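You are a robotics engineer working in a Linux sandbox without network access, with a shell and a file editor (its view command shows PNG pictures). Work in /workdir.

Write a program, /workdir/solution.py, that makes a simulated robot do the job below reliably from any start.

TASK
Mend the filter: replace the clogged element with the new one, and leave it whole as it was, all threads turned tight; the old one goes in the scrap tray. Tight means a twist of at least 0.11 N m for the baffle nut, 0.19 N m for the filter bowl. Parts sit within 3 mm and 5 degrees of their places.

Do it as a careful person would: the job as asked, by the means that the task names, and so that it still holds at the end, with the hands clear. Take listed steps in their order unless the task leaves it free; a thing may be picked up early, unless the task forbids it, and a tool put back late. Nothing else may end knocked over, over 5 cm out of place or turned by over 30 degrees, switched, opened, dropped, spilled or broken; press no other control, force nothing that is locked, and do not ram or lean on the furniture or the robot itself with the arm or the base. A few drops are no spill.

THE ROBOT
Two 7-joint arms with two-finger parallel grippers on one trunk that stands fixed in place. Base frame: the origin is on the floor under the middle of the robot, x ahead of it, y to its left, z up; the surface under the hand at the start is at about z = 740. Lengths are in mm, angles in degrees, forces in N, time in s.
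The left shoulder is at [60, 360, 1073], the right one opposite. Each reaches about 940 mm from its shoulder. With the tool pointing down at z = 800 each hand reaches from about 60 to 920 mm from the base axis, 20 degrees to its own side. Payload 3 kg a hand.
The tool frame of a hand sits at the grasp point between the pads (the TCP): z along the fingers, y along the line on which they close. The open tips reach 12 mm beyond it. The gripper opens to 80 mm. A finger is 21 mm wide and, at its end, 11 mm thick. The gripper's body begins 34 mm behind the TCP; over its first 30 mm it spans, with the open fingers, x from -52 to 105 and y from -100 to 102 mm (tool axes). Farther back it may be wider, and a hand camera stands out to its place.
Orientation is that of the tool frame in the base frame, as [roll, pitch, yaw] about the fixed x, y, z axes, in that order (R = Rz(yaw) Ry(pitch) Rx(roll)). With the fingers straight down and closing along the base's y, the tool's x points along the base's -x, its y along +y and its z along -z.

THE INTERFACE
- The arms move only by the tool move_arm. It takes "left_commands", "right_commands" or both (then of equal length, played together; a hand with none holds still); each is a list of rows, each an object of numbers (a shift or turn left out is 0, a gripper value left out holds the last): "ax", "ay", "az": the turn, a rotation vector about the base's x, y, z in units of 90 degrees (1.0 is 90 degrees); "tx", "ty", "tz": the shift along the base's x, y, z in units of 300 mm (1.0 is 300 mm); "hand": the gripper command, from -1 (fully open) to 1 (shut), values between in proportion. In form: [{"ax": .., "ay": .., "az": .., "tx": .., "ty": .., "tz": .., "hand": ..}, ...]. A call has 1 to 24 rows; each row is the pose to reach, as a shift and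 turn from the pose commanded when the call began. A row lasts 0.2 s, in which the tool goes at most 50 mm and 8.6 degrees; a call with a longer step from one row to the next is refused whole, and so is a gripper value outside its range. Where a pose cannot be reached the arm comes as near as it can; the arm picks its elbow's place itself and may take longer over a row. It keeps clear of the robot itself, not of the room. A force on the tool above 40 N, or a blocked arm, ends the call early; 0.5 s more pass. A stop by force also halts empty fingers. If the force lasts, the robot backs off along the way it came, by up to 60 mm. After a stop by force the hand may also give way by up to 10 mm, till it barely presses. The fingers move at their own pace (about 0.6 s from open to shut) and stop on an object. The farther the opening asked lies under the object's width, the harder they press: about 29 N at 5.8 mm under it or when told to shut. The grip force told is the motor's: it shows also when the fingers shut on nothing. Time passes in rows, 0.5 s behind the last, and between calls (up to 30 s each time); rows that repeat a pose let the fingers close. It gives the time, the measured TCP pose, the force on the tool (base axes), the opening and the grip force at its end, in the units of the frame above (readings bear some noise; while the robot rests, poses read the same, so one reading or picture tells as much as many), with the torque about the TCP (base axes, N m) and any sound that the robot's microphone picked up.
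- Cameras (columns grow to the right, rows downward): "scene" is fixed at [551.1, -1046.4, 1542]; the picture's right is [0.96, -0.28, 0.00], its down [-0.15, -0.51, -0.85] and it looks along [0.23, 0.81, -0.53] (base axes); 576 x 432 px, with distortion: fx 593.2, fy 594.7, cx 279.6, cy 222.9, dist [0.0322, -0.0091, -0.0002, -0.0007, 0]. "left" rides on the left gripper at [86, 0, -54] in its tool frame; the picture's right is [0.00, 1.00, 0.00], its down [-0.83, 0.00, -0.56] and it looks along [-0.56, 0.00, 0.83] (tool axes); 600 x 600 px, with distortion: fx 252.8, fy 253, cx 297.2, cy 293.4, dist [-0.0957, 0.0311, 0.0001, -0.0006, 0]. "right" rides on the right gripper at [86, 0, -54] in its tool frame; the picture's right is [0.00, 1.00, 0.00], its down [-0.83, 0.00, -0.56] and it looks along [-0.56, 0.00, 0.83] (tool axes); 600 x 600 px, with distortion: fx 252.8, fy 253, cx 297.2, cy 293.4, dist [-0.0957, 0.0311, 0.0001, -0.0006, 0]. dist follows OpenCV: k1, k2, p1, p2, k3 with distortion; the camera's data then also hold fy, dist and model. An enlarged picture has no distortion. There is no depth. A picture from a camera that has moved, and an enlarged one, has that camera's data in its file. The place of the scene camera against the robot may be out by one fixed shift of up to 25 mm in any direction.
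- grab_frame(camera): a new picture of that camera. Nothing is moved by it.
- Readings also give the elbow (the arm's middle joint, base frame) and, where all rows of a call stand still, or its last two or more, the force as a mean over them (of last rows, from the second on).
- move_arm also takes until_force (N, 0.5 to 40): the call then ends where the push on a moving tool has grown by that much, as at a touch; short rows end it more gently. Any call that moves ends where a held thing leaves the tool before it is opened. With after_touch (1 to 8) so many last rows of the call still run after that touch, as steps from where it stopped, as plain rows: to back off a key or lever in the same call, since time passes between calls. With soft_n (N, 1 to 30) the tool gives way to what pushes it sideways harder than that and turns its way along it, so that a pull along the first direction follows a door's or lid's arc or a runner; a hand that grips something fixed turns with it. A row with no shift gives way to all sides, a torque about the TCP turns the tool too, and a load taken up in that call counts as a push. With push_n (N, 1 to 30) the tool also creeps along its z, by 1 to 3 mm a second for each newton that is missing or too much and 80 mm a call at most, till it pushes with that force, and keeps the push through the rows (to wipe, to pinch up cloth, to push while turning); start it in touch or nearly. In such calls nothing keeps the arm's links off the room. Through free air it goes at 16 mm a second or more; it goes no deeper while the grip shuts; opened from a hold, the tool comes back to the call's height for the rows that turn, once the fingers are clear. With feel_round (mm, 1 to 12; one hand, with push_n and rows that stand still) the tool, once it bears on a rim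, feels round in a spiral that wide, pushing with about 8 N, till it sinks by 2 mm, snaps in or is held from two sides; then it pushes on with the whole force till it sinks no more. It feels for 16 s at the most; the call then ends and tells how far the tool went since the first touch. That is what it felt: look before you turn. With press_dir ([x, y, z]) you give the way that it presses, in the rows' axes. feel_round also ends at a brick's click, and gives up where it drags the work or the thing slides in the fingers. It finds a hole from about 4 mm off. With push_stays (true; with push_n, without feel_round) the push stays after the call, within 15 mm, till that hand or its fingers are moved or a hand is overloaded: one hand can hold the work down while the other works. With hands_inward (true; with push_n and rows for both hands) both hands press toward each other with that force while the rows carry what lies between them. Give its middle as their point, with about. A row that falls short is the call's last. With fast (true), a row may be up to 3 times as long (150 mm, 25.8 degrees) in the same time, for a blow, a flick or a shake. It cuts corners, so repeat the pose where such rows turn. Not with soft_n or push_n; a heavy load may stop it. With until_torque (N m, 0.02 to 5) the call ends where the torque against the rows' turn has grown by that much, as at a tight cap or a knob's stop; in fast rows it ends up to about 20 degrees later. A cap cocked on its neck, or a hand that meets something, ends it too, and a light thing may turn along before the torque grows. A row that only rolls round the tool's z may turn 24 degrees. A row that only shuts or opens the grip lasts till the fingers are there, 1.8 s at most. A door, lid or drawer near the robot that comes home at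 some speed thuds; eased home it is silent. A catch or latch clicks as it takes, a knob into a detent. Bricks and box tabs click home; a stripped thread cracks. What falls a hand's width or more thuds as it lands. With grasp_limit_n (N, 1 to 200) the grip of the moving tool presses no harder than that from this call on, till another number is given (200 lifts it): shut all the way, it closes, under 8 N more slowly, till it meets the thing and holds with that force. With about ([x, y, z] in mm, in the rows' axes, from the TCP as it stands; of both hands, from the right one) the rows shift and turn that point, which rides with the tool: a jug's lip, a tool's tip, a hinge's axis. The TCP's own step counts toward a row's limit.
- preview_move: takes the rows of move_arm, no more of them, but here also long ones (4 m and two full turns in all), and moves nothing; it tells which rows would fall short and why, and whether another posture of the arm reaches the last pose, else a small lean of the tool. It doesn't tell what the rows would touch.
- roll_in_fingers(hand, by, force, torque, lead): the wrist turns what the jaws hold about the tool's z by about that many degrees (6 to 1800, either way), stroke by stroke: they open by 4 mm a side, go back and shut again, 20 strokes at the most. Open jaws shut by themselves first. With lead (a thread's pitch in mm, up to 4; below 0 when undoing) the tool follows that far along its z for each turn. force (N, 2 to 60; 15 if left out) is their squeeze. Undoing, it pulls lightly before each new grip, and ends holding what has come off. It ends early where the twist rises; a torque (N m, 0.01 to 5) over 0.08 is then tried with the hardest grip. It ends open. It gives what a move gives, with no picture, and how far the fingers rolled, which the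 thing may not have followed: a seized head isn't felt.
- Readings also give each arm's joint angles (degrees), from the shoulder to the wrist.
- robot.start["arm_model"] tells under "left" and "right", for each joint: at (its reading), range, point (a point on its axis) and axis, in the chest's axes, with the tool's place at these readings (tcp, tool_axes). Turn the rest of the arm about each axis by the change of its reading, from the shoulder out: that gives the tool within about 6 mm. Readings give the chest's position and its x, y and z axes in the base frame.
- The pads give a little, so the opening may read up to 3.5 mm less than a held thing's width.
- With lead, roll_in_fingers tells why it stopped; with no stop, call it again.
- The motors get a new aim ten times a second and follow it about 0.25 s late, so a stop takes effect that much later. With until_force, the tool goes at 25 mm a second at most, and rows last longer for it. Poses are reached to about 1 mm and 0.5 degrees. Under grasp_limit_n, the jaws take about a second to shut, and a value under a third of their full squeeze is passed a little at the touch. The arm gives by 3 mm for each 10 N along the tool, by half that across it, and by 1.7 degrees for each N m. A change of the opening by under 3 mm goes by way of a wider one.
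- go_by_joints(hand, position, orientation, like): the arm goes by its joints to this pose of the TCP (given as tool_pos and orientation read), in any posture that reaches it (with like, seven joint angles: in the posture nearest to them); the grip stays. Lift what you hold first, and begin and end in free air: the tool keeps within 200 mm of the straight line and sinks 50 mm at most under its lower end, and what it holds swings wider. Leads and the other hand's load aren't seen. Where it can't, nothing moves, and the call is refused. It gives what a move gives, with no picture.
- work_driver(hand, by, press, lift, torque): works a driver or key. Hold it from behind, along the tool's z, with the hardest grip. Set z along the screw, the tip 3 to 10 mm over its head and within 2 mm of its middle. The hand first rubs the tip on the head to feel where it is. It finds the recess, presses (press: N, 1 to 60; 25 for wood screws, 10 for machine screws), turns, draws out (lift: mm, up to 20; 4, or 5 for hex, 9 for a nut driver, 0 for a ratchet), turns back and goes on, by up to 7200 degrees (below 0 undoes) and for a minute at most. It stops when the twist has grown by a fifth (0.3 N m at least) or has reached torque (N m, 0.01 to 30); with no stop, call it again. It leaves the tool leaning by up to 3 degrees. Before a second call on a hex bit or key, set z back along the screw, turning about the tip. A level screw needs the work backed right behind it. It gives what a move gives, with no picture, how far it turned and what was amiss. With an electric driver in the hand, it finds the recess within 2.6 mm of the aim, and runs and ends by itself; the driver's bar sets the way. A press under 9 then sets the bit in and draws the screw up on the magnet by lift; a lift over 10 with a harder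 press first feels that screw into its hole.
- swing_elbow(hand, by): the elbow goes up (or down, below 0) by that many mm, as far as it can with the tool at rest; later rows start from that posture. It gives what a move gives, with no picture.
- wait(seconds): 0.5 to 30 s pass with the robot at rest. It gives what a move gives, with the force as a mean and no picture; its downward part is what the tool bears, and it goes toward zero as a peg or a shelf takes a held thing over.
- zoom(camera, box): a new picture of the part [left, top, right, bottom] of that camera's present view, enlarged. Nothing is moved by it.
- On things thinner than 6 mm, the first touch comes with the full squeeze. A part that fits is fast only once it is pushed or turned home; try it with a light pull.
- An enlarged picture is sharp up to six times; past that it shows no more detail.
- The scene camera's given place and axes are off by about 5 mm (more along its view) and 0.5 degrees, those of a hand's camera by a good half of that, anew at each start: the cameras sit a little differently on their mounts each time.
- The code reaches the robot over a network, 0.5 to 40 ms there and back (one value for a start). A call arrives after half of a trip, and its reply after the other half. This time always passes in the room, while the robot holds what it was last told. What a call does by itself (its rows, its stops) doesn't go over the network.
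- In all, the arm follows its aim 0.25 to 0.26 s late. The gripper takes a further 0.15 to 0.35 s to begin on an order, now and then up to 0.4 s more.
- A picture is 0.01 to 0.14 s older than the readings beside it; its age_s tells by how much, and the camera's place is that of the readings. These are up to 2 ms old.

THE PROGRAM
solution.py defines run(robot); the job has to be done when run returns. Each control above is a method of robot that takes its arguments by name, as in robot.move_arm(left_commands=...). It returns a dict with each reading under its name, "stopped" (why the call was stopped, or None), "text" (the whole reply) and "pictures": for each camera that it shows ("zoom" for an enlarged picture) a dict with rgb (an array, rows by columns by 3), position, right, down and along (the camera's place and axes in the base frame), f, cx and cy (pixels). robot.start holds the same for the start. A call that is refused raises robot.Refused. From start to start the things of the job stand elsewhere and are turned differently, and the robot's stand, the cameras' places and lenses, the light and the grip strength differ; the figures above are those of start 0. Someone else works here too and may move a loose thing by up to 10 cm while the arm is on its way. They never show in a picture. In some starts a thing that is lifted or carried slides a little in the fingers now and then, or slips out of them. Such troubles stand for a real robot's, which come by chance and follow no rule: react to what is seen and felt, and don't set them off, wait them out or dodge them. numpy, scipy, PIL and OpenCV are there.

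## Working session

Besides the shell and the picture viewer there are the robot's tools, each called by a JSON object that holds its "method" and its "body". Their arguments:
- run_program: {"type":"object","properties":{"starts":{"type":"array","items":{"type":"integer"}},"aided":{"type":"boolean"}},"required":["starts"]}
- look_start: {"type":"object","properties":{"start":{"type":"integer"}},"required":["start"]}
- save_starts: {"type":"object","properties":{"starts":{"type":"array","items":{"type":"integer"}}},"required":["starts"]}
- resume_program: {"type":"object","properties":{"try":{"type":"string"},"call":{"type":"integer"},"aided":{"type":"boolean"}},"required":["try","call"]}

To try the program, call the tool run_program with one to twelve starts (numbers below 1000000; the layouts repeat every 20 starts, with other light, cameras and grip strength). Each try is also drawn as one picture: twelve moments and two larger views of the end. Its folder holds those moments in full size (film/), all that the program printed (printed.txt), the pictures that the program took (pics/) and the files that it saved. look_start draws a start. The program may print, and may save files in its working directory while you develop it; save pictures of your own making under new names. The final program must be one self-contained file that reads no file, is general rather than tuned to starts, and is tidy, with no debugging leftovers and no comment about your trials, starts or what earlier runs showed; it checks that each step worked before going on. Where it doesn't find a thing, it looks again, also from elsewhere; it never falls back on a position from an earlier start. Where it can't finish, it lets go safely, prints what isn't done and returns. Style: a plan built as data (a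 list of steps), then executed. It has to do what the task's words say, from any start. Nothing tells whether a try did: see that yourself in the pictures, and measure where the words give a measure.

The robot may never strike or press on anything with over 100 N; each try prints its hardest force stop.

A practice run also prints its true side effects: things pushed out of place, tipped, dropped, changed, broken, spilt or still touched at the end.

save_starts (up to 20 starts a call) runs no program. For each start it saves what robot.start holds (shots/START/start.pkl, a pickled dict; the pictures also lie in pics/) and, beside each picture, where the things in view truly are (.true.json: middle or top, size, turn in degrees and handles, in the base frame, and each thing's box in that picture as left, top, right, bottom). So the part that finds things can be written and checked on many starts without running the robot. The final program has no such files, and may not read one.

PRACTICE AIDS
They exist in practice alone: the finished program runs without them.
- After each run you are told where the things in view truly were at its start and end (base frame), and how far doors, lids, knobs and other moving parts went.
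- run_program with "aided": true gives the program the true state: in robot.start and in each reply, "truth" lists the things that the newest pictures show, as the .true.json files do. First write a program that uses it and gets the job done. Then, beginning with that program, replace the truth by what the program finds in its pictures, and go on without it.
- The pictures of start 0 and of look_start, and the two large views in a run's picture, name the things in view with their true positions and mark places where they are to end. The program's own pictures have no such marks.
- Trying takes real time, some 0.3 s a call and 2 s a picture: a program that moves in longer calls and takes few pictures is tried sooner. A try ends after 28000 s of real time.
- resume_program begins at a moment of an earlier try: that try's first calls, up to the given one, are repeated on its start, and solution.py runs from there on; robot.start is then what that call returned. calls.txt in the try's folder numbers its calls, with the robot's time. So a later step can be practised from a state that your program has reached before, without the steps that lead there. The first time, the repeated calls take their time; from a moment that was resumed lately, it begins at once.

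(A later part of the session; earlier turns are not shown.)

```bash
cd /workdir; sed -n 1,330p dev/p4.py
```

```text
# ----------------------------------------------------------------------------- choosing grips

# Where a part is to be let go. tips holds (angle of its axis from upright, cost of that).
Goal = namedtuple("Goal", "kind xy floor tips")
Grip = namedtuple("Grip", "hand stance hold")
YAWS = np.arange(0, 360, 10)
UPRIGHT = ((0, 0),)
ANY_WAY_UP = ((0, 0), (90, 3), (-90, 3))
TO_STAND_UP = ((0, 0), (8, 3), (-8, 3), (16, 8), (-16, 8))


def cheapest(options, penalty):
    """Of (cost, option), the least once its penalty is added; penalties are worked out as needed."""
    best = (np.inf, None)
    for cost, option in sorted(options, key=lambda pair: pair[0]):
        if cost >= best[0]:
            break
        best = min(best, (cost + penalty(option), option), key=lambda pair: pair[0])
    return best


def strain(hand, stances, slack=0):
    """How awkward each stance is for the arm."""
    off_middle = np.abs(stances[:, 3] - hand.middle_yaw(stances))
    spare = np.minimum(hand.spare_reach(stances), hand.spare_reach(raised(stances, 120)))
    cost = (stances[:, 4] / 12) ** 2 + (off_middle / 100) ** 2 + np.maximum(0, 15 - spare) / 5
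    return np.where((off_middle < WRIST_PLAY) & (spare > -slack), cost, np.inf)


def crowding(stance, part, obstacles):
    """How tight the way straight down to the stance is."""
    near, low = clearance(raised(stance, np.array([0, 20, 50, 100])), hand_skin(part.opening), obstacles)
    return max(0, 22 - near) ** 2 / 20 if near > 4 and low > 2 else np.inf


def lowest(part, tip):
    """Height of the part's lowest point over its foot when it is tipped by so much."""
    sin, _, cos = direction(tip, 0)
    return min(min(low * cos, high * cos) - radius * abs(sin) for radius, low, high in part.drums)


def grip_stance(part, pose, yaw, lean):
    """The pads on the part, but the finger tips clear of what it lies on."""
    stance = stance_for(PAD, pose.foot + part.grip * pose.axis, yaw, lean)
    tips = stance[..., 2] - [10, 0, 12] @ np.abs(direction(lean, 0))
    return raised(stance, np.maximum(0, pose.foot[2] + lowest(part, angle_between(pose.axis, UP)) + 3 - tips))


def grip_options(hand, part, pose):
    """(stances, hold) for each way in which the pads lie flat on the part."""
    poses, fans = [pose], [YAWS]
    if abs(pose.axis[2]) < 0.95:
        fans = heading(pose.axis) + np.array([[0], [180]])
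        if part in (OLD, NEW):
            poses.append(end_for_end(part, pose))
    for pose, yaws, lean in product(poses, fans, np.arange(-40, 41, 8)):
        stances = grip_stance(part, pose, hand.unwrap(pose.foot, yaws), lean)
        yield stances, hold_of(pose, stances[0])


def landing(hand, part, hold, goal, obstacles, slack=0):
    """(cost, stance) for the best way to let the part go at the goal."""
    options = []
    for tip, cost in goal.tips:
        lean = wrap(tip + slant_of(hold))
        if abs(lean) < 80:
            gripped = np.r_[goal.xy, goal.floor - lowest(part, tip) + part.grip * direction(tip, 0)[2]]
            stances = stance_for(hold.foot + part.grip * hold.axis, gripped, hand.unwrap(gripped, YAWS), lean)
            options += zip(cost + strain(hand, stances, slack), stances)
    return cheapest(options, lambda stance: crowding(stance, part, obstacles))


# ----------------------------------------------------------------------------- the bench

class Scene:
    """What is known of the bench. A part that is held or lost has no entry in poses."""

    def __init__(self):
        self.corners = self.stand = self.tray = None
        self.furniture, self.poses, self.last_seen = [], {}, {}

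    def margin(self, xy):
        """How far in from the bench's edges."""
        return np.minimum(xy - self.corners[0], self.corners[1] - xy).min(-1)

    def on_filter(self, xy):
        return np.linalg.norm(xy[:2] - self.stand[0]) < 8

    def in_tray(self, xy):
        return Box.standing(self.tray[0], TRAY, self.tray[1]).distance(np.r_[xy[:2], BENCH + 17]) < -8

    def floor_at(self, xy):
        if self.tray and self.in_tray(xy):
            return BENCH + TRAY_FLOOR
        plate = stand_solids(*self.stand)[0]
        return BENCH + (PLATE[2] if plate.distance(np.r_[xy[:2], BENCH + 1]) < 0 else 0)

    def fixtures(self):
        """The stand, the filter's head and what is screwed on it, and the furniture."""
        return self.furniture + (stand_solids(*self.stand) if self.stand else [])

    def obstacles(self, but=None, at=None):
        """All that a hand may hit, but for one part and, at the filter, what stands on its axis."""
        bodies = self.fixtures() + (tray_solids(*self.tray) if self.tray else [])
        bodies += [drum for part, pose in self.poses.items() if part is not but
                   for drum in solids(part, pose)]
        if at is not None and self.on_filter(at):
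            return [body for body in bodies if isinstance(body, Box) or not self.on_filter(body.centre)]
        return bodies

    def free_spot(self, part, hands):
        """Bare bench near the filter, away from the edges and in easy reach of these hands."""
        points = bench_chart(15, BENCH + 15).points.reshape(-1, 3)
        room = np.min([body.distance(points) for body in self.obstacles(part)], axis=0)
        room = np.minimum(room, self.margin(points[:, :2]) - 10)
        stances = np.c_[points, np.zeros((len(points), 2))]
        spare = np.min([hand.spare_reach(stances) for hand in hands], axis=0)
        cost = (np.linalg.norm(points[:, :2] - self.stand[0], axis=1)
                + 6 * np.maximum(110 - room, 0) + 10 * np.maximum(25 - spare, 0))
        if room[cost.argmin()] < part.radius + 25:
            raise Trouble(f"there is no room to put the {part.name} down")
        return points[cost.argmin(), :2]


# ----------------------------------------------------------------------------- the job

LOOKOUTS = ((-110, 0, 0), (0, -140, 70), (0, 140, -70), (20, 0, 180), (-130, -280, 0), (-130, 280, 0))
CARRY_CLEAR = 110
STROKE = 270


class Job:
    def __init__(self, robot):
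        self.robot, self.scene = robot, Scene()
        self.hands = [Hand(robot, "left", 1), Hand(robot, "right", -1)]
        self.worker, self.seated_at = None, {}

    # ---- moving about

    def parking(self, hand):
        return np.array([520.0, 400 * hand.side, BENCH + 280, 0, 0])

    def travel(self, hand, stance):
        """Bring the hand over the stance, high enough to clear even what may have been moved."""
        for other in self.hands:
            if other is not hand and np.linalg.norm(other.point - self.parking(other)[:3]) > 20:
                self.go_over(other, self.parking(other))
        self.go_over(hand, stance)

    def go_over(self, hand, stance):
        obstacles, skin = self.scene.obstacles(), hand.skin()
        inward = np.r_[unit(hand.shoulder[:2] - (stance[:2] + hand.stance[:2]) / 2), 0, 0, 0]

        def way(step):
            rows = line(start, end, step - bow / 10, 8)
            return rows + np.outer(bow * np.sin(np.linspace(0, np.pi, len(rows) + 1)[1:]), inward)

        for height, bow in product(np.arange(BENCH + CARRY_CLEAR, BENCH + 380, 8), (0, 40, 80)):
            start, end = (raised(s, max(0, height - s[2])) for s in (hand.stance, stance))
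            checked = np.vstack([start, way(24)])
            if hand.spare_reach(checked).min() > -5:
                near, low = clearance(checked, skin, obstacles)
                if near > 12 and low > CARRY_CLEAR:
                    break
        else:
            raise Trouble(f"there is no clear way for the {hand.name} hand")
        if start[2] > hand.stance[2] + 1:
            hand.move(start, 15)
        hand.follow(np.vstack([way(30 if hand.part else 40), end]))

    # ---- looking

    def lookouts(self, near):
        """The hands as they stand, then brought to one place after another from which to look."""
        def by_nearness(xy):
            return sorted(self.hands, key=lambda hand: np.linalg.norm(hand.shoulder[:2] - xy))

        yield from sorted(self.hands, key=lambda hand: np.linalg.norm(hand.point[:2] - near))
        for dx, dy, yaw in LOOKOUTS:
            xy = near + (dx, dy)
            hand = by_nearness(xy)[0]
            with suppress(Trouble):
                self.travel(hand, hand.drawn_in(np.array([*xy, BENCH + 250, hand.unwrap(xy, yaw), 0])))
            yield hand

    def search(self, name, near, find):
        for hand in self.lookouts(near):
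            found = find(hand)
            if found is not None:
                return found
        raise Trouble(f"the {name} was not found")

    def spot_stand(self, hand):
        chart = bench_chart()
        tones, seen = chart.draw(hand.view(), hand.blinkers() + self.scene.furniture)
        for patch in chart.patches(hue(tones, "blue") & seen, 2000):
            xy = rectangle(patch)[0]
            if self.scene.margin(xy) > 30:
                found = find_screw_pattern(hand.view(np.r_[xy, BENCH], 110), xy)
                if found is not None:
                    return found
        return None

    def look_for_tray(self):
        near = (self.scene.tray or self.scene.stand)[0]
        self.scene.tray = self.search("scrap tray", near, lambda hand: find_tray(
            hand.view(), hand.blinkers() + self.scene.furniture))

    def examine(self, hand, part, xy, spread):
        """(score, pose) of the part near xy; the score is 0 if the colour there is not its own."""
        floor = self.scene.floor_at(xy)
        view = hand.view(np.r_[xy, floor + part.middle], part.height + spread + 8)
        score, pose = fit_resting(view, part, xy, floor, spread)
        return score * shows_colour(view, part, pose), pose

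    def spot_part(self, hand, part):
        scene = self.scene
        hidden = hand.blinkers() + scene.furniture + stand_solids(*scene.stand)[1:]
        hidden += [drum for other, pose in scene.poses.items() for drum in solids(other, pose)]
        spots = [xy for xy in likely_spots(hand.view(), part.colour, hidden) if scene.margin(xy) > 10]
        fits = [self.examine(hand, part, xy, 12) for xy in spots[:3]]
        score, pose = max(fits, key=lambda fit: fit[0], default=(0, None))
        return pose if score > part.sure else None

    def locate(self, part):
        if part not in self.scene.poses:
            near = self.scene.last_seen.get(part, self.scene.stand[0])
            self.scene.poses[part] = self.search(part.name, near, lambda hand: self.spot_part(hand, part))
        return self.scene.poses[part]

    def look_again(self, hand, part, spread):
        """Take a loose part's pose afresh, and search for it if it is gone. True if it has not moved."""
        before = self.scene.poses.pop(part)
        self.scene.last_seen[part] = xy = (before.foot + part.middle * before.axis)[:2]
        score, pose = self.examine(hand, part, xy, spread)
        if score < part.sure:
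            self.locate(part)
            return False
        self.scene.poses[part] = pose
        return abs(pose.axis @ before.axis) > 0.95

    def height_on_filter(self, hand, part, low, high):
        """(score, height over the bench) of the part's foot on the filter's axis."""
        view = hand.view(np.r_[hand.filter_axis, BENCH + (low + high) / 2 + part.middle], 45 + (high - low) / 2)
        aside = np.cross(UP, unit((view.eye - np.r_[hand.filter_axis, 0]) * [1, 1, 0]))
        tries = np.array(list(product(np.arange(low, high, 0.15), np.arange(-1.2, 1.3, 0.2))))
        feet = np.r_[hand.filter_axis, BENCH] + tries @ [UP, aside]
        scores = edge_score(view, part, Pose(feet, np.tile(UP, (len(feet), 1))), 2.0)
        best = scores.argmax()
        return scores[best] * shows_colour(view, part, Pose(feet[best], UP)), tries[best, 0]

    def check_hold(self, hand):
        """See how the part sits in the fingers now, for it may have slid."""
        part, (point, rotation) = hand.part, hand.measured()
        pose = carried(hand.hold, hand.stance)
        view = hand.view(pose.foot + pose.axis * part.height * 0.4, 0.4 * part.height + 25)

        def make_pose(p):
            hold = hold_at(part, p[:, 3], p[:, :3])
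            return Pose(point + rotation.apply(hold.foot), rotation.apply(hold.axis))

        offset = hand.hold.foot + part.grip * hand.hold.axis - PAD
        score, pose = fit_pose(view, part, make_pose, [*offset, slant_of(hand.hold)], (2, 0.4, 4, 5))
        back = rotation.inv()
        seen = Pose(back.apply(pose.foot - point) * [1, 0, 1], back.apply(pose.axis))
        if score > part.sure and (np.linalg.norm(seen.foot - hand.hold.foot) > 2.5
                                  or angle_between(seen.axis, hand.hold.axis) > 4):
            hand.hold = seen
        return score, seen

    def measure_stand(self, hand):
        """Find the filter's axis, and how this hand's camera sits, from three views of the screws."""
        (xy, yaw), sightings = self.scene.stand, []
        for twist in (-100, 0, 100):
            stance = hand.drawn_in(np.array([*xy, BENCH + 195, hand.middle_yaw(xy) + twist, 0]))
            self.travel(hand, stance)
            view = hand.view(np.r_[xy, BENCH + 20], 95)
            pattern = find_screw_pattern(view, xy)
            sightings += [(view.picture, *screw) for screw in find_screws(view, pattern[0] if pattern else xy, yaw)]
        if len(sightings) < 6:
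            raise Trouble("too few of the stand's screws could be seen")
        mount, xy, yaw, error = solve_mount(sightings, xy, yaw)
        if error > 1.0:
            raise Trouble("the views of the stand do not agree")
        hand.mount, hand.filter_axis = mount, xy
        if hand is self.worker:
            self.scene.stand = (xy.copy(), yaw)

    # ---- carrying

    def choose_grip(self, part, pose, goals):
        """The best grip for the first of the goals that any grip can serve, and that goal."""
        around_part = self.scene.obstacles(part, pose.foot)
        for goal in goals:
            around_goal, options = self.scene.obstacles(part, goal.xy), []
            for hand in self.hands:
                for stances, hold in grip_options(hand, part, pose):
                    costs = strain(hand, stances) + (0 if hand is self.worker else 8)
                    if costs.min() < np.inf:
                        costs += landing(hand, part, hold, goal, around_goal)[0]
                        options += [(cost, Grip(hand, stance, hold)) for cost, stance in zip(costs, stances)]
            grip = cheapest(options, lambda grip: crowding(grip.stance, part, around_part))[1]
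            if grip:
                return grip, goal
        raise Trouble(f"the {part.name} lies where no hand can take it")

    def take(self, part, goals):
        """Pick the part up so that it can be let go at one of the goals; returns hand and goal."""
        for _ in range(5):
            pose = self.locate(part)
            (hand, stance, hold), goal = self.choose_grip(part, pose, goals())
            if hand.filter_axis is None:
                self.measure_stand(hand)
            self.travel(hand, stance)
            hand.open(part.opening)
            loose = not self.scene.on_filter(pose.foot)
            if loose and not self.look_again(hand, part, 12):
                continue
            over = 30 + max(part.height - part.grip, part.radius)
            hand.move(raised(self.aim(hand, part, stance, hold)[0], over), 15)
            if loose and not self.look_again(hand, part, 5):
                continue
            stance, hold = self.aim(hand, part, stance, hold)
            hand.settle(raised(stance, over - 15))
            if hand.move(stance, 5, until_force=6):
                self.lose(part)
                raise Trouble(f"the fingers met something on their way to the {part.name}")
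            self.lose(part)
            hand.shut_on(part)
```

```bash
cd /workdir; sed -n 331,800p dev/p4.py
```

```text
            hand.part, hand.hold = part, hold
            return hand, goal
        raise Trouble(f"the {part.name} is not where it was seen")

    def aim(self, hand, part, stance, hold):
        """The chosen grip, brought to where the part is now known to be."""
        pose, yaw = self.scene.poses[part], stance[3]
        if self.scene.on_filter(pose.foot):
            pose = Pose(np.r_[hand.filter_axis, pose.foot[2]], UP)
        if pose.axis @ carried(hold, stance).axis < 0:
            pose = end_for_end(part, pose)
        if abs(pose.axis[2]) < 0.95:
            yaw += wrap(2 * (heading(pose.axis) - yaw)) / 2
        stance = grip_stance(part, pose, yaw, stance[4])
        return stance, hold_of(pose, stance)

    def lose(self, part):
        self.scene.last_seen[part] = self.scene.poses.pop(part).foot[:2]

    def land(self, hand, goal):
        stance = landing(hand, hand.part, hand.hold, goal, self.scene.obstacles(hand.part, goal.xy), 5)[1]
        if stance is None:
            raise Trouble(f"the {hand.part.name} cannot be put down as it is held")
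        return stance

    def put_down(self, hand, goal):
        """Set the held part on the bench or in the tray, once the place is seen to be still there."""
        part = hand.part
        for _ in range(4):
            self.travel(hand, self.land(hand, goal))
            checked = self.check_goal(hand, goal)
            if np.linalg.norm(checked.xy - goal.xy) < 10:
                break
            goal = checked
        self.check_hold(hand)
        stance = self.land(hand, goal)
        self.travel(hand, stance)
        hand.move(raised(stance, 45), 15)
        hand.move(raised(stance, 10), 5, until_force=4) or hand.move(raised(stance, -12), 2, until_force=4)
        self.scene.poses[part] = carried(hand.hold, hand.stance)
        hand.open(part.opening)
        self.travel(hand, hand.drawn_in(raised(hand.stance * [1, 1, 1, 1, 0], 80)))
        self.look_again(hand, part, 12)

    def check_goal(self, hand, goal):
        if goal.kind == "tray":
            self.look_for_tray()
            return self.tray_goal()
        if not is_bare(hand.view(), goal.xy, hand.blinkers()):
            self.scene.furniture.append(Box.standing(goal.xy, (30, 30, 40), 0))
            return goal._replace(xy=self.scene.free_spot(hand.part, [hand]))
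        return goal

    def put_on_filter(self, hand, goal):
        """Lower the held part over the stem until it rests, feeling for the way if it catches."""
        part, yaw = hand.part, self.land(hand, goal)[3]

        def resting():
            return stance_for(hand.hold.foot, np.r_[hand.filter_axis, goal.floor], yaw, slant_of(hand.hold))

        def is_down():
            point, rotation = hand.measured()
            return (point + rotation.apply(hand.hold.foot))[2] < goal.floor + 2

        for _ in range(3):
            self.travel(hand, resting())
            self.check_hold(hand)
            hand.settle(raised(resting(), BENCH + part.mouth + 6 - goal.floor))
            hand.move(raised(resting(), -5), 2, until_force=5)
            if not is_down():
                hand.follow(np.array([hand.stance] * 3), push_n=8, feel_round=3, press_dir=[0, 0, -1])
            if is_down():
                break
        else:
            raise Trouble(f"the {part.name} does not go onto the filter")
        self.scene.poses[part] = Pose(np.r_[self.scene.stand[0], goal.floor], UP)
        hand.open(part.opening)
        hand.move(raised(hand.stance, 25 + part.height - part.grip), 10)
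        score, height = self.height_on_filter(hand, part, part.seat - 4, part.mouth + 4)
        if score < part.sure:
            self.lose(part)
            raise Trouble(f"the {part.name} is not on the filter")
        self.scene.poses[part] = Pose(np.r_[self.scene.stand[0], BENCH + height], UP)
        if abs(BENCH + height - goal.floor) > 3:
            raise Trouble(f"the {part.name} has not gone all the way down")
        self.scene.poses[part] = Pose(np.r_[self.scene.stand[0], goal.floor], UP)

    def bench_goal(self, part, hands, kind="bench"):
        return Goal(kind, self.scene.free_spot(part, hands), BENCH, TO_STAND_UP)

    def tray_goal(self):
        return Goal("tray", self.scene.tray[0], BENCH + TRAY_FLOOR, ANY_WAY_UP)

    def filter_goal(self, part):
        rise = part.thread.length if part.thread else 0
        return Goal("filter", self.scene.stand[0], BENCH + part.seat + rise, UPRIGHT)

    def bring(self, part, make_goal):
        """Take the part to its goal, by way of the bench if it must be stood up or change hands."""
        def goals():
            yield make_goal()
            for hands in (self.hands, self.hands[:1], self.hands[1:]):
                yield self.bench_goal(part, hands, "stopover")

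        for _ in range(4):
            holders = [hand for hand in self.hands if hand.part is part]
            if holders:
                hand = holders[0]
                goal = min(goals(), key=lambda goal: np.inf == landing(
                    hand, part, hand.hold, goal, self.scene.obstacles(part, goal.xy))[0])
            else:
                hand, goal = self.take(part, goals)
            (self.put_on_filter if goal.kind == "filter" else self.put_down)(hand, goal)
            if goal.kind != "stopover":
                return
        raise Trouble(f"the {part.name} could not be brought to its place")

    # ---- screwing

    def on_axis(self, part, rise, yaw):
        """The worker's stance on a part that stands so far over its seat."""
        hand = self.worker
        height = BENCH + part.seat + rise + part.grip + PAD[2]
        return np.array([*hand.filter_axis, height, hand.middle_yaw(hand.filter_axis) + yaw, 0])

    def inspect(self, part):
        """From just over the part on the filter: the height of its foot over the bench."""
        hand, stance = self.worker, raised(self.on_axis(part, 0, 0), 25 + part.height - part.grip)
        if np.linalg.norm(hand.point[:2] - stance[:2]) > 10:
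            self.travel(hand, stance)
        hand.open(part.opening)
        hand.move(raised(hand.stance, stance[2] - hand.stance[2]), 12)
        hand.settle(stance)
        score, height = self.height_on_filter(hand, part, part.seat - 4, part.seat + 12)
        if score < part.sure:
            raise Trouble(f"the {part.name} is not seen on the filter")
        return height

    def regrip(self, part, yaw):
        hand = self.worker
        hand.open(part.width + 11)
        hand.move(self.on_axis(part, self.rise(part), yaw), 8, 22)
        hand.shut_on(part)
        self.centre_on_grip()

    def centre_on_grip(self):
        """The fingers draw the hand to the true axis along their closing line: note where that is."""
        hand = self.worker
        point, rotation = hand.measured()
        closing = rotation.apply([0, 1, 0])[:2]
        hand.filter_axis = hand.filter_axis + 0.7 * closing * ((point[:2] - hand.filter_axis) @ closing)

    def screw(self, part, degrees, **options):
        """Turn the gripped part, following its thread; above 0 undoes. True if stopped early."""
        hand, start, lead = self.worker, self.worker.stance, part.thread.pitch / 360
        end = np.array([*hand.filter_axis, start[2] + lead * degrees, start[3] + degrees, 0])
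        stopped = hand.move(end, 8, 20, **options)
        self.scene.poses[part] = Pose(self.scene.poses[part].foot + UP * lead * (hand.stance[3] - start[3]), UP)
        return stopped

    def run_down(self, part):
        """Screw the part down in long strokes, to just short of its seat."""
        while (to_go := self.rise(part) / part.thread.pitch * 360 - 50) > 5:
            self.regrip(part, STROKE / 2)
            if self.screw(part, -min(STROKE, to_go), until_torque=part.thread.aim):
                return

    def nip_up(self, part):
        """Turn the part on by a few degrees at a time. True once it bears the twist aimed at."""
        hand, aim = self.worker, part.thread.aim
        for _ in range(2):
            self.regrip(part, STROKE / 2)
            last_yaw, twist = hand.stance[3] - STROKE, 0
            while hand.stance[3] > last_yaw:
                self.screw(part, -4 if twist > 0.08 else -9)
                twist = hand.reading("wrist_torque")[2]
                if twist > 0.8 * aim and hand.mean_twist() > aim:
                    return True
        return False

    def rise(self, part):
        return np.clip(self.scene.poses[part].foot[2] - BENCH - part.seat, 0, part.thread.length + 0.5)

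    def comes_up(self):
        """Whether the gripped part yields to a light pull."""
        hand, start = self.worker, self.worker.stance
        if hand.move(raised(start, 4), 1, until_force=5):
            hand.move(start, 2)
            return False
        return True

    # ---- the steps

    def survey(self):
        chart, views = bench_chart(), []
        for hand in self.hands:
            hand.move(np.array([660.0, 200 * hand.side, BENCH + 280, 0, 0]))
        for hand in self.hands:
            view = hand.view()
            tones, seen = chart.draw(view, hand.blinkers())
            hand.grey = hand.grey + np.median(tones[seen], axis=0)
            views.append((View(view.picture, hand.mount, hand.grey), hand.blinkers()))

        def drawings(hidden):
            return [chart.draw(view, own + hidden) for view, own in views]

        scene = self.scene
        scene.furniture = find_board(chart, drawings([]))
        beside_board = drawings(scene.furniture)
        scene.furniture += find_binders(chart, beside_board)
        scene.corners = find_bench(chart, beside_board)
        scene.stand = self.search("filter", np.array([760.0, 0]), self.spot_stand)
        for part in (BOWL, NUT, OLD):
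            scene.poses[part] = Pose(np.r_[scene.stand[0], BENCH + part.seat], UP)
        self.worker = min(self.hands[::-1], key=lambda hand: round(
            np.linalg.norm(hand.shoulder[:2] - scene.stand[0]) / 30))
        self.look_for_tray()
        self.locate(NEW)

    def measure_filter(self):
        self.measure_stand(self.worker)

    def unscrew(self, part):
        hand, thread = self.worker, part.thread
        self.seated_at.setdefault(part, self.inspect(part))
        for _ in range(int((thread.length / thread.pitch + 3) * 360 / STROKE)):
            self.regrip(part, -STROKE / 2)
            self.screw(part, STROKE)
            self.centre_on_grip()
            if self.rise(part) > thread.length - 0.1 and self.comes_up():
                self.lose(part)
                hand.part, hand.hold = part, hold_at(part, 0)
                return
        raise Trouble(f"the {part.name} does not come off")

    def set_aside(self, part):
        self.bring(part, lambda: self.bench_goal(part, [self.worker]))

    def scrap(self, part):
        self.look_for_tray()
        self.bring(part, self.tray_goal)
        if not self.scene.in_tray(self.locate(part).foot):
            raise Trouble(f"the {part.name} is not in the tray")

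    def fit(self, part):
        self.bring(part, lambda: self.filter_goal(part))

    def tighten(self, part):
        self.inspect(part)
        self.run_down(part)
        tight = self.nip_up(part)
        rise = self.inspect(part) - self.seated_at[part]
        self.scene.poses[part] = Pose(np.r_[self.scene.stand[0], BENCH + part.seat + max(rise, 0)], UP)
        if rise > 1.5:
            self.unscrew(part)
            self.fit(part)
            raise Trouble(f"the {part.name} did not run down to its seat and was started afresh")
        if not tight:
            raise Trouble(f"the {part.name} is not yet tight")

    def withdraw(self):
        for hand in self.hands:
            self.go_over(hand, self.parking(hand))

    # ---- trouble

    def loosen_empty_hands(self):
        for hand in self.hands:
            if hand.part is None and hand.reading("finger_gap") < 60:
                hand.open(max(hand.reading("finger_gap") + 12, 40))

    def carry_out(self, step):
        for _ in range(6):
            try:
                step.action(self, *step.parts)
                return True
            except (Trouble, self.robot.Refused) as trouble:
                print(f"{step.title}: {trouble}")
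                self.loosen_empty_hands()
        return False

    def give_up(self):
        for hand in self.hands:
            with suppress(Trouble, self.robot.Refused):
                if hand.part:
                    self.put_down(hand, self.bench_goal(hand.part, [hand]))
        with suppress(Trouble, self.robot.Refused):
            self.withdraw()


Step = namedtuple("Step", "title action parts", defaults=[()])

PLAN = [
    Step("look over the bench", Job.survey),
    Step("measure where the filter stands", Job.measure_filter),
    Step("unscrew the filter bowl", Job.unscrew, [BOWL]),
    Step("set the filter bowl aside", Job.set_aside, [BOWL]),
    Step("unscrew the baffle nut", Job.unscrew, [NUT]),
    Step("set the baffle nut aside", Job.set_aside, [NUT]),
    Step("put the clogged element in the scrap tray", Job.scrap, [OLD]),
    Step("put the new element on the stem", Job.fit, [NEW]),
    Step("put the baffle nut on", Job.fit, [NUT]),
    Step("screw the baffle nut tight", Job.tighten, [NUT]),
    Step("put the filter bowl on", Job.fit, [BOWL]),
    Step("screw the filter bowl tight", Job.tighten, [BOWL]),
    Step("draw the hands clear", Job.withdraw),
]


def run(robot):
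    job = Job(robot)
    for number, step in enumerate(PLAN):
        if not job.carry_out(step):
            job.give_up()
            print("Not done: " + "; ".join(left.title for left in PLAN[number:]) + ".")
            return
    print("The filter is mended.")
```

```bash
cd /workdir; for s in 17 18; do echo == $s; grep -n -B6 -A3 -i "40 N\|force.*stop\|stopped" runs/012_start$s/log.txt | tail -n 22 | cut -c1-260; done; for s in 1 2 3 4 7 13 17 18; do echo "== $s"; grep "SAY" runs/012_start$s/log.txt | uniq -f1 | head -8 | cut -c1-150; done
```

```text
== 17
13583:13646.5   . 14468 l 24  {'until_torque': 0.18} [768.5, 50.2, 871.9] [-180.0, -0.1, -175.7] F [0.9, -0.1, -1.1] T -0.13 gap 40.8 stopped in row 2 (left hand): the torque grew by the amount asked; the commanded pose is now the measured one
13584-13647.5 twist 1 -0.120 cpu 0.0
13585:13648.3   . 14470 l 24  {'until_torque': 0.18} [768.6, 50.2, 871.9] [-180.0, -0.1, -176.2] F [-0.5, 0.3, -0.2] T -0.1 gap 40.9 stopped in row 2 (left hand): the torque grew by the amount asked; the commanded pose is now the measured one
13586-13649.3 twist 1 -0.160 cpu 0.0
13587:13650.1   . 14472 l 24  {'until_torque': 0.18} [768.6, 50.2, 871.9] [-180.0, -0.1, -176.5] F [-0.3, 0.0, -0.4] T -0.1 gap 41.0 stopped in row 2 (left hand): the torque grew by the amount asked; the commanded pose is now the measured one
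13588-13651.1 twist 1 -0.150 cpu 0.0
13589:13651.9   . 14474 l 24  {'until_torque': 0.18} [768.6, 50.2, 871.9] [180.0, -0.1, -176.9] F [0.0, -0.5, 0.2] T -0.13 gap 41.0 stopped in row 2 (left hand): the torque grew by the amount asked; the commanded pose is now the measured one
13590-13652.9 twist 1 -0.150 cpu 0.0
13591:13653.7   . 14476 l 24  {'until_torque': 0.18} [768.7, 50.2, 871.9] [-180.0, -0.1, -177.3] F [0.1, 0.3, -0.7] T -0.11 gap 40.9 stopped in row 2 (left hand): the torque grew by the amount asked; the commanded pose is now the measured one
13592-13654.7 twist 1 -0.170 cpu 0.0
13593:13655.5   . 14478 l 24  {'until_torque': 0.18} [768.7, 50.1, 871.9] [-180.0, -0.1, -177.7] F [0.0, 0.4, 1.4] T -0.13 gap 41.0 stopped in row 2 (left hand): the torque grew by the amount asked; the commanded pose is now the measured one
13594-13656.5 twist 1 -0.200 cpu 0.0
13595:13657.3   . 14480 l 24  {'until_torque': 0.18} [768.7, 50.1, 871.9] [180.0, -0.1, -178.1] F [0.0, 0.2, 0.1] T -0.16 gap 41.0 stopped in row 2 (left hand): the torque grew by the amount asked; the commanded pose is now the measured one
13596-13658.3 twist 1 -0.160 cpu 0.0
13597:13659.1   . 14482 l 24  {'until_torque': 0.18} [768.8, 50.1, 871.9] [-180.0, -0.1, -178.6] F [0.9, 0.8, 0.1] T -0.19 gap 41.4 stopped in row 2 (left hand): the torque grew by the amount asked; the commanded pose is now the measured one
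13598-13660.1 twist 1 -0.230 cpu 0.0
13599-13660.1 SAY screw the filter bowl tight: the filter bowl turns on and on
13600-13661.0   . 14484 l 1 H-0.33  [768.8, 50.1, 871.9] [-180.0, -0.1, -178.1] F [0.4, -0.7, 0.5] T -0.02 gap 52.9 
13601-13662.2   . 14485 l 1   [768.8, 50.1, 874.0] [-180.0, -0.1, -178.1] F [-0.1, 0.3, 0.2] T -0.01 gap 52.9 
13602:13663.0   . 14486 l 14   [756.3, 56.2, 876.5] [-179.5, 0.3, -178.1] F [0.9, -1.8, 0.1] T 0.03 gap 54.9 stops so far: 1, the hardest at 40 N | stopped in row 2 (left hand): the force on the tool passed its limit at 40 N (the readings are from after the st
13603-13663.0 SAY Not done: screw the filter bowl tight; draw the hands clear.
13604-13663.0 END
== 18
17260-18114.3 twist 1 -0.140 cpu 0.0
17261:18115.1   . 19256 r 24  {'until_torque': 0.18} [763.8, -99.0, 870.6] [180.0, -0.5, -39.1] F [-0.3, 0.7, 0.7] T -0.11 gap 40.7 stopped in row 2 (right hand): the torque grew by the amount asked; the commanded pose is now the measured one
17262-18116.1 twist 1 -0.160 cpu 0.0
17263:18116.9   . 19258 r 24  {'until_torque': 0.18} [763.9, -99.1, 870.6] [180.0, -0.5, -39.5] F [0.4, 0.4, -0.1] T -0.12 gap 40.7 stopped in row 2 (right hand): the torque grew by the amount asked; the commanded pose is now the measured one
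17264-18117.9 twist 1 -0.120 cpu 0.0
17265:18118.7   . 19260 r 24  {'until_torque': 0.18} [763.8, -99.0, 870.6] [180.0, -0.4, -40.0] F [-0.2, 0.9, -1.0] T -0.15 gap 41.0 stopped in row 2 (right hand): the torque grew by the amount asked; the commanded pose is now the measured one
17266-18119.7 twist 1 -0.180 cpu 0.0
17267:18120.5   . 19262 r 24  {'until_torque': 0.18} [763.9, -99.0, 870.7] [-180.0, -0.4, -41.4] F [-0.8, 0.4, 0.8] T -0.17 gap 40.9 stopped in row 2 (right hand): the torque grew by the amount asked; the commanded pose is now the measured one
17268-18121.5 twist 1 -0.280 cpu 0.0
17269:18122.3   . 19264 r 24  {'until_torque': 0.18} [764.2, -99.2, 870.7] [180.0, -0.4, -42.2] F [0.7, 0.0, 0.0] T -0.2 gap 40.9 stopped in row 2 (right hand): the torque grew by the amount asked; the commanded pose is now the measured one
17270-18123.3 twist 1 -0.230 cpu 0.0
17271:18124.2   . 19266 r 24  {'until_torque': 0.18} [764.0, -99.1, 870.7] [-180.0, -0.4, -43.7] F [-1.0, 1.1, 0.6] T -0.2 gap 40.9 stopped in row 2 (right hand): the torque grew by the amount asked; the commanded pose is now the measured one
17272-18125.2 twist 1 -0.220 cpu 0.0
17273:18126.0   . 19268 r 24  {'until_torque': 0.18} [764.0, -99.0, 870.7] [180.0, -0.4, -44.5] F [-0.9, 0.5, 0.7] T -0.21 gap 41.3 stopped in row 2 (right hand): the torque grew by the amount asked; the commanded pose is now the measured one
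17274-18127.0 twist 1 -0.210 cpu 0.0
17275-18127.0 SAY screw the filter bowl tight: the filter bowl turns on and on
17276-18128.4   . 19270 r 1 H-0.33  [764.1, -99.2, 870.7] [-180.0, -0.4, -44.2] F [0.0, -0.1, 0.6] T 0.03 gap 53.4 
17277-18129.3   . 19271 l 2   [520.3, 399.7, 1020.6] [-179.8, 0.2, 180.0] F [-0.4, 1.2, 0.4] T -0.02 gap 66.7 
17278-18131.5   . 19272 r 2   [762.5, -99.6, 897.0] [-180.0, -0.4, -44.2] F [-0.1, 0.2, 0.0] T 0.0 gap 53.4 
17279:18132.9   . 19273 r 18   [747.7, -117.2, 906.5] [-179.1, -0.5, -55.9] F [4.2, 3.5, -0.9] T 0.01 gap 53.8 stops so far: 1, the hardest at 40 N | stopped in row 3 (right hand): the force on the tool passed its limit at 40 N (the readings are from after the
17280-18132.9 SAY Not done: screw the filter bowl tight; draw the hands clear.
17281-18132.9 END
== 1
 234.4 SAY put the new element on the stem: the new element lies where no hand can take it
 276.4 SAY Not done: put the new element on the stem; put the baffle nut on; screw the baffle nut tight; put the filter bowl on; screw the filter bowl
== 2
2699.9 SAY screw the baffle nut tight: the baffle nut turns on and on
14949.4 SAY Not done: screw the baffle nut tight; put the filter bowl on; screw the filter bowl tight; draw the hands clear.
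== 3
 237.9 SAY put the clogged element in the scrap tray: the clogged element cannot be put down as it is held
 244.8 SAY put the clogged element in the scrap tray: the clogged element slipped out of the fingers
2753.3 SAY screw the baffle nut tight: the baffle nut turns on and on
11987.2 SAY put the filter bowl on: the filter bowl slipped out of the fingers
12128.2 SAY The filter is mended.
== 4
2988.9 SAY screw the filter bowl tight: the filter bowl turns on and on
9899.5 SAY Not done: screw the filter bowl tight; draw the hands clear.
== 7
  31.9 SAY unscrew the filter bowl: the filter bowl is not seen on the filter
  48.5 SAY Not done: unscrew the filter bowl; set the filter bowl aside; unscrew the baffle nut; set the baffle nut aside; put the clogged element in 
== 13
 238.9 SAY put the clogged element in the scrap tray: the clogged element is not in the tray
 242.1 SAY put the clogged element in the scrap tray: the clogged element lies where no hand can take it
 252.8 SAY Not done: put the clogged element in the scrap tray; put the new element on the stem; put the baffle nut on; screw the baffle nut tight; pu
== 17
2763.5 SAY screw the baffle nut tight: the baffle nut turns on and on
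6069.4 SAY screw the filter bowl tight: the filter bowl turns on and on
13663.0 SAY Not done: screw the filter bowl tight; draw the hands clear.
== 18
2711.9 SAY screw the baffle nut tight: the baffle nut turns on and on
10536.8 SAY screw the filter bowl tight: the filter bowl turns on and on
18132.9 SAY Not done: screw the filter bowl tight; draw the hands clear.
```

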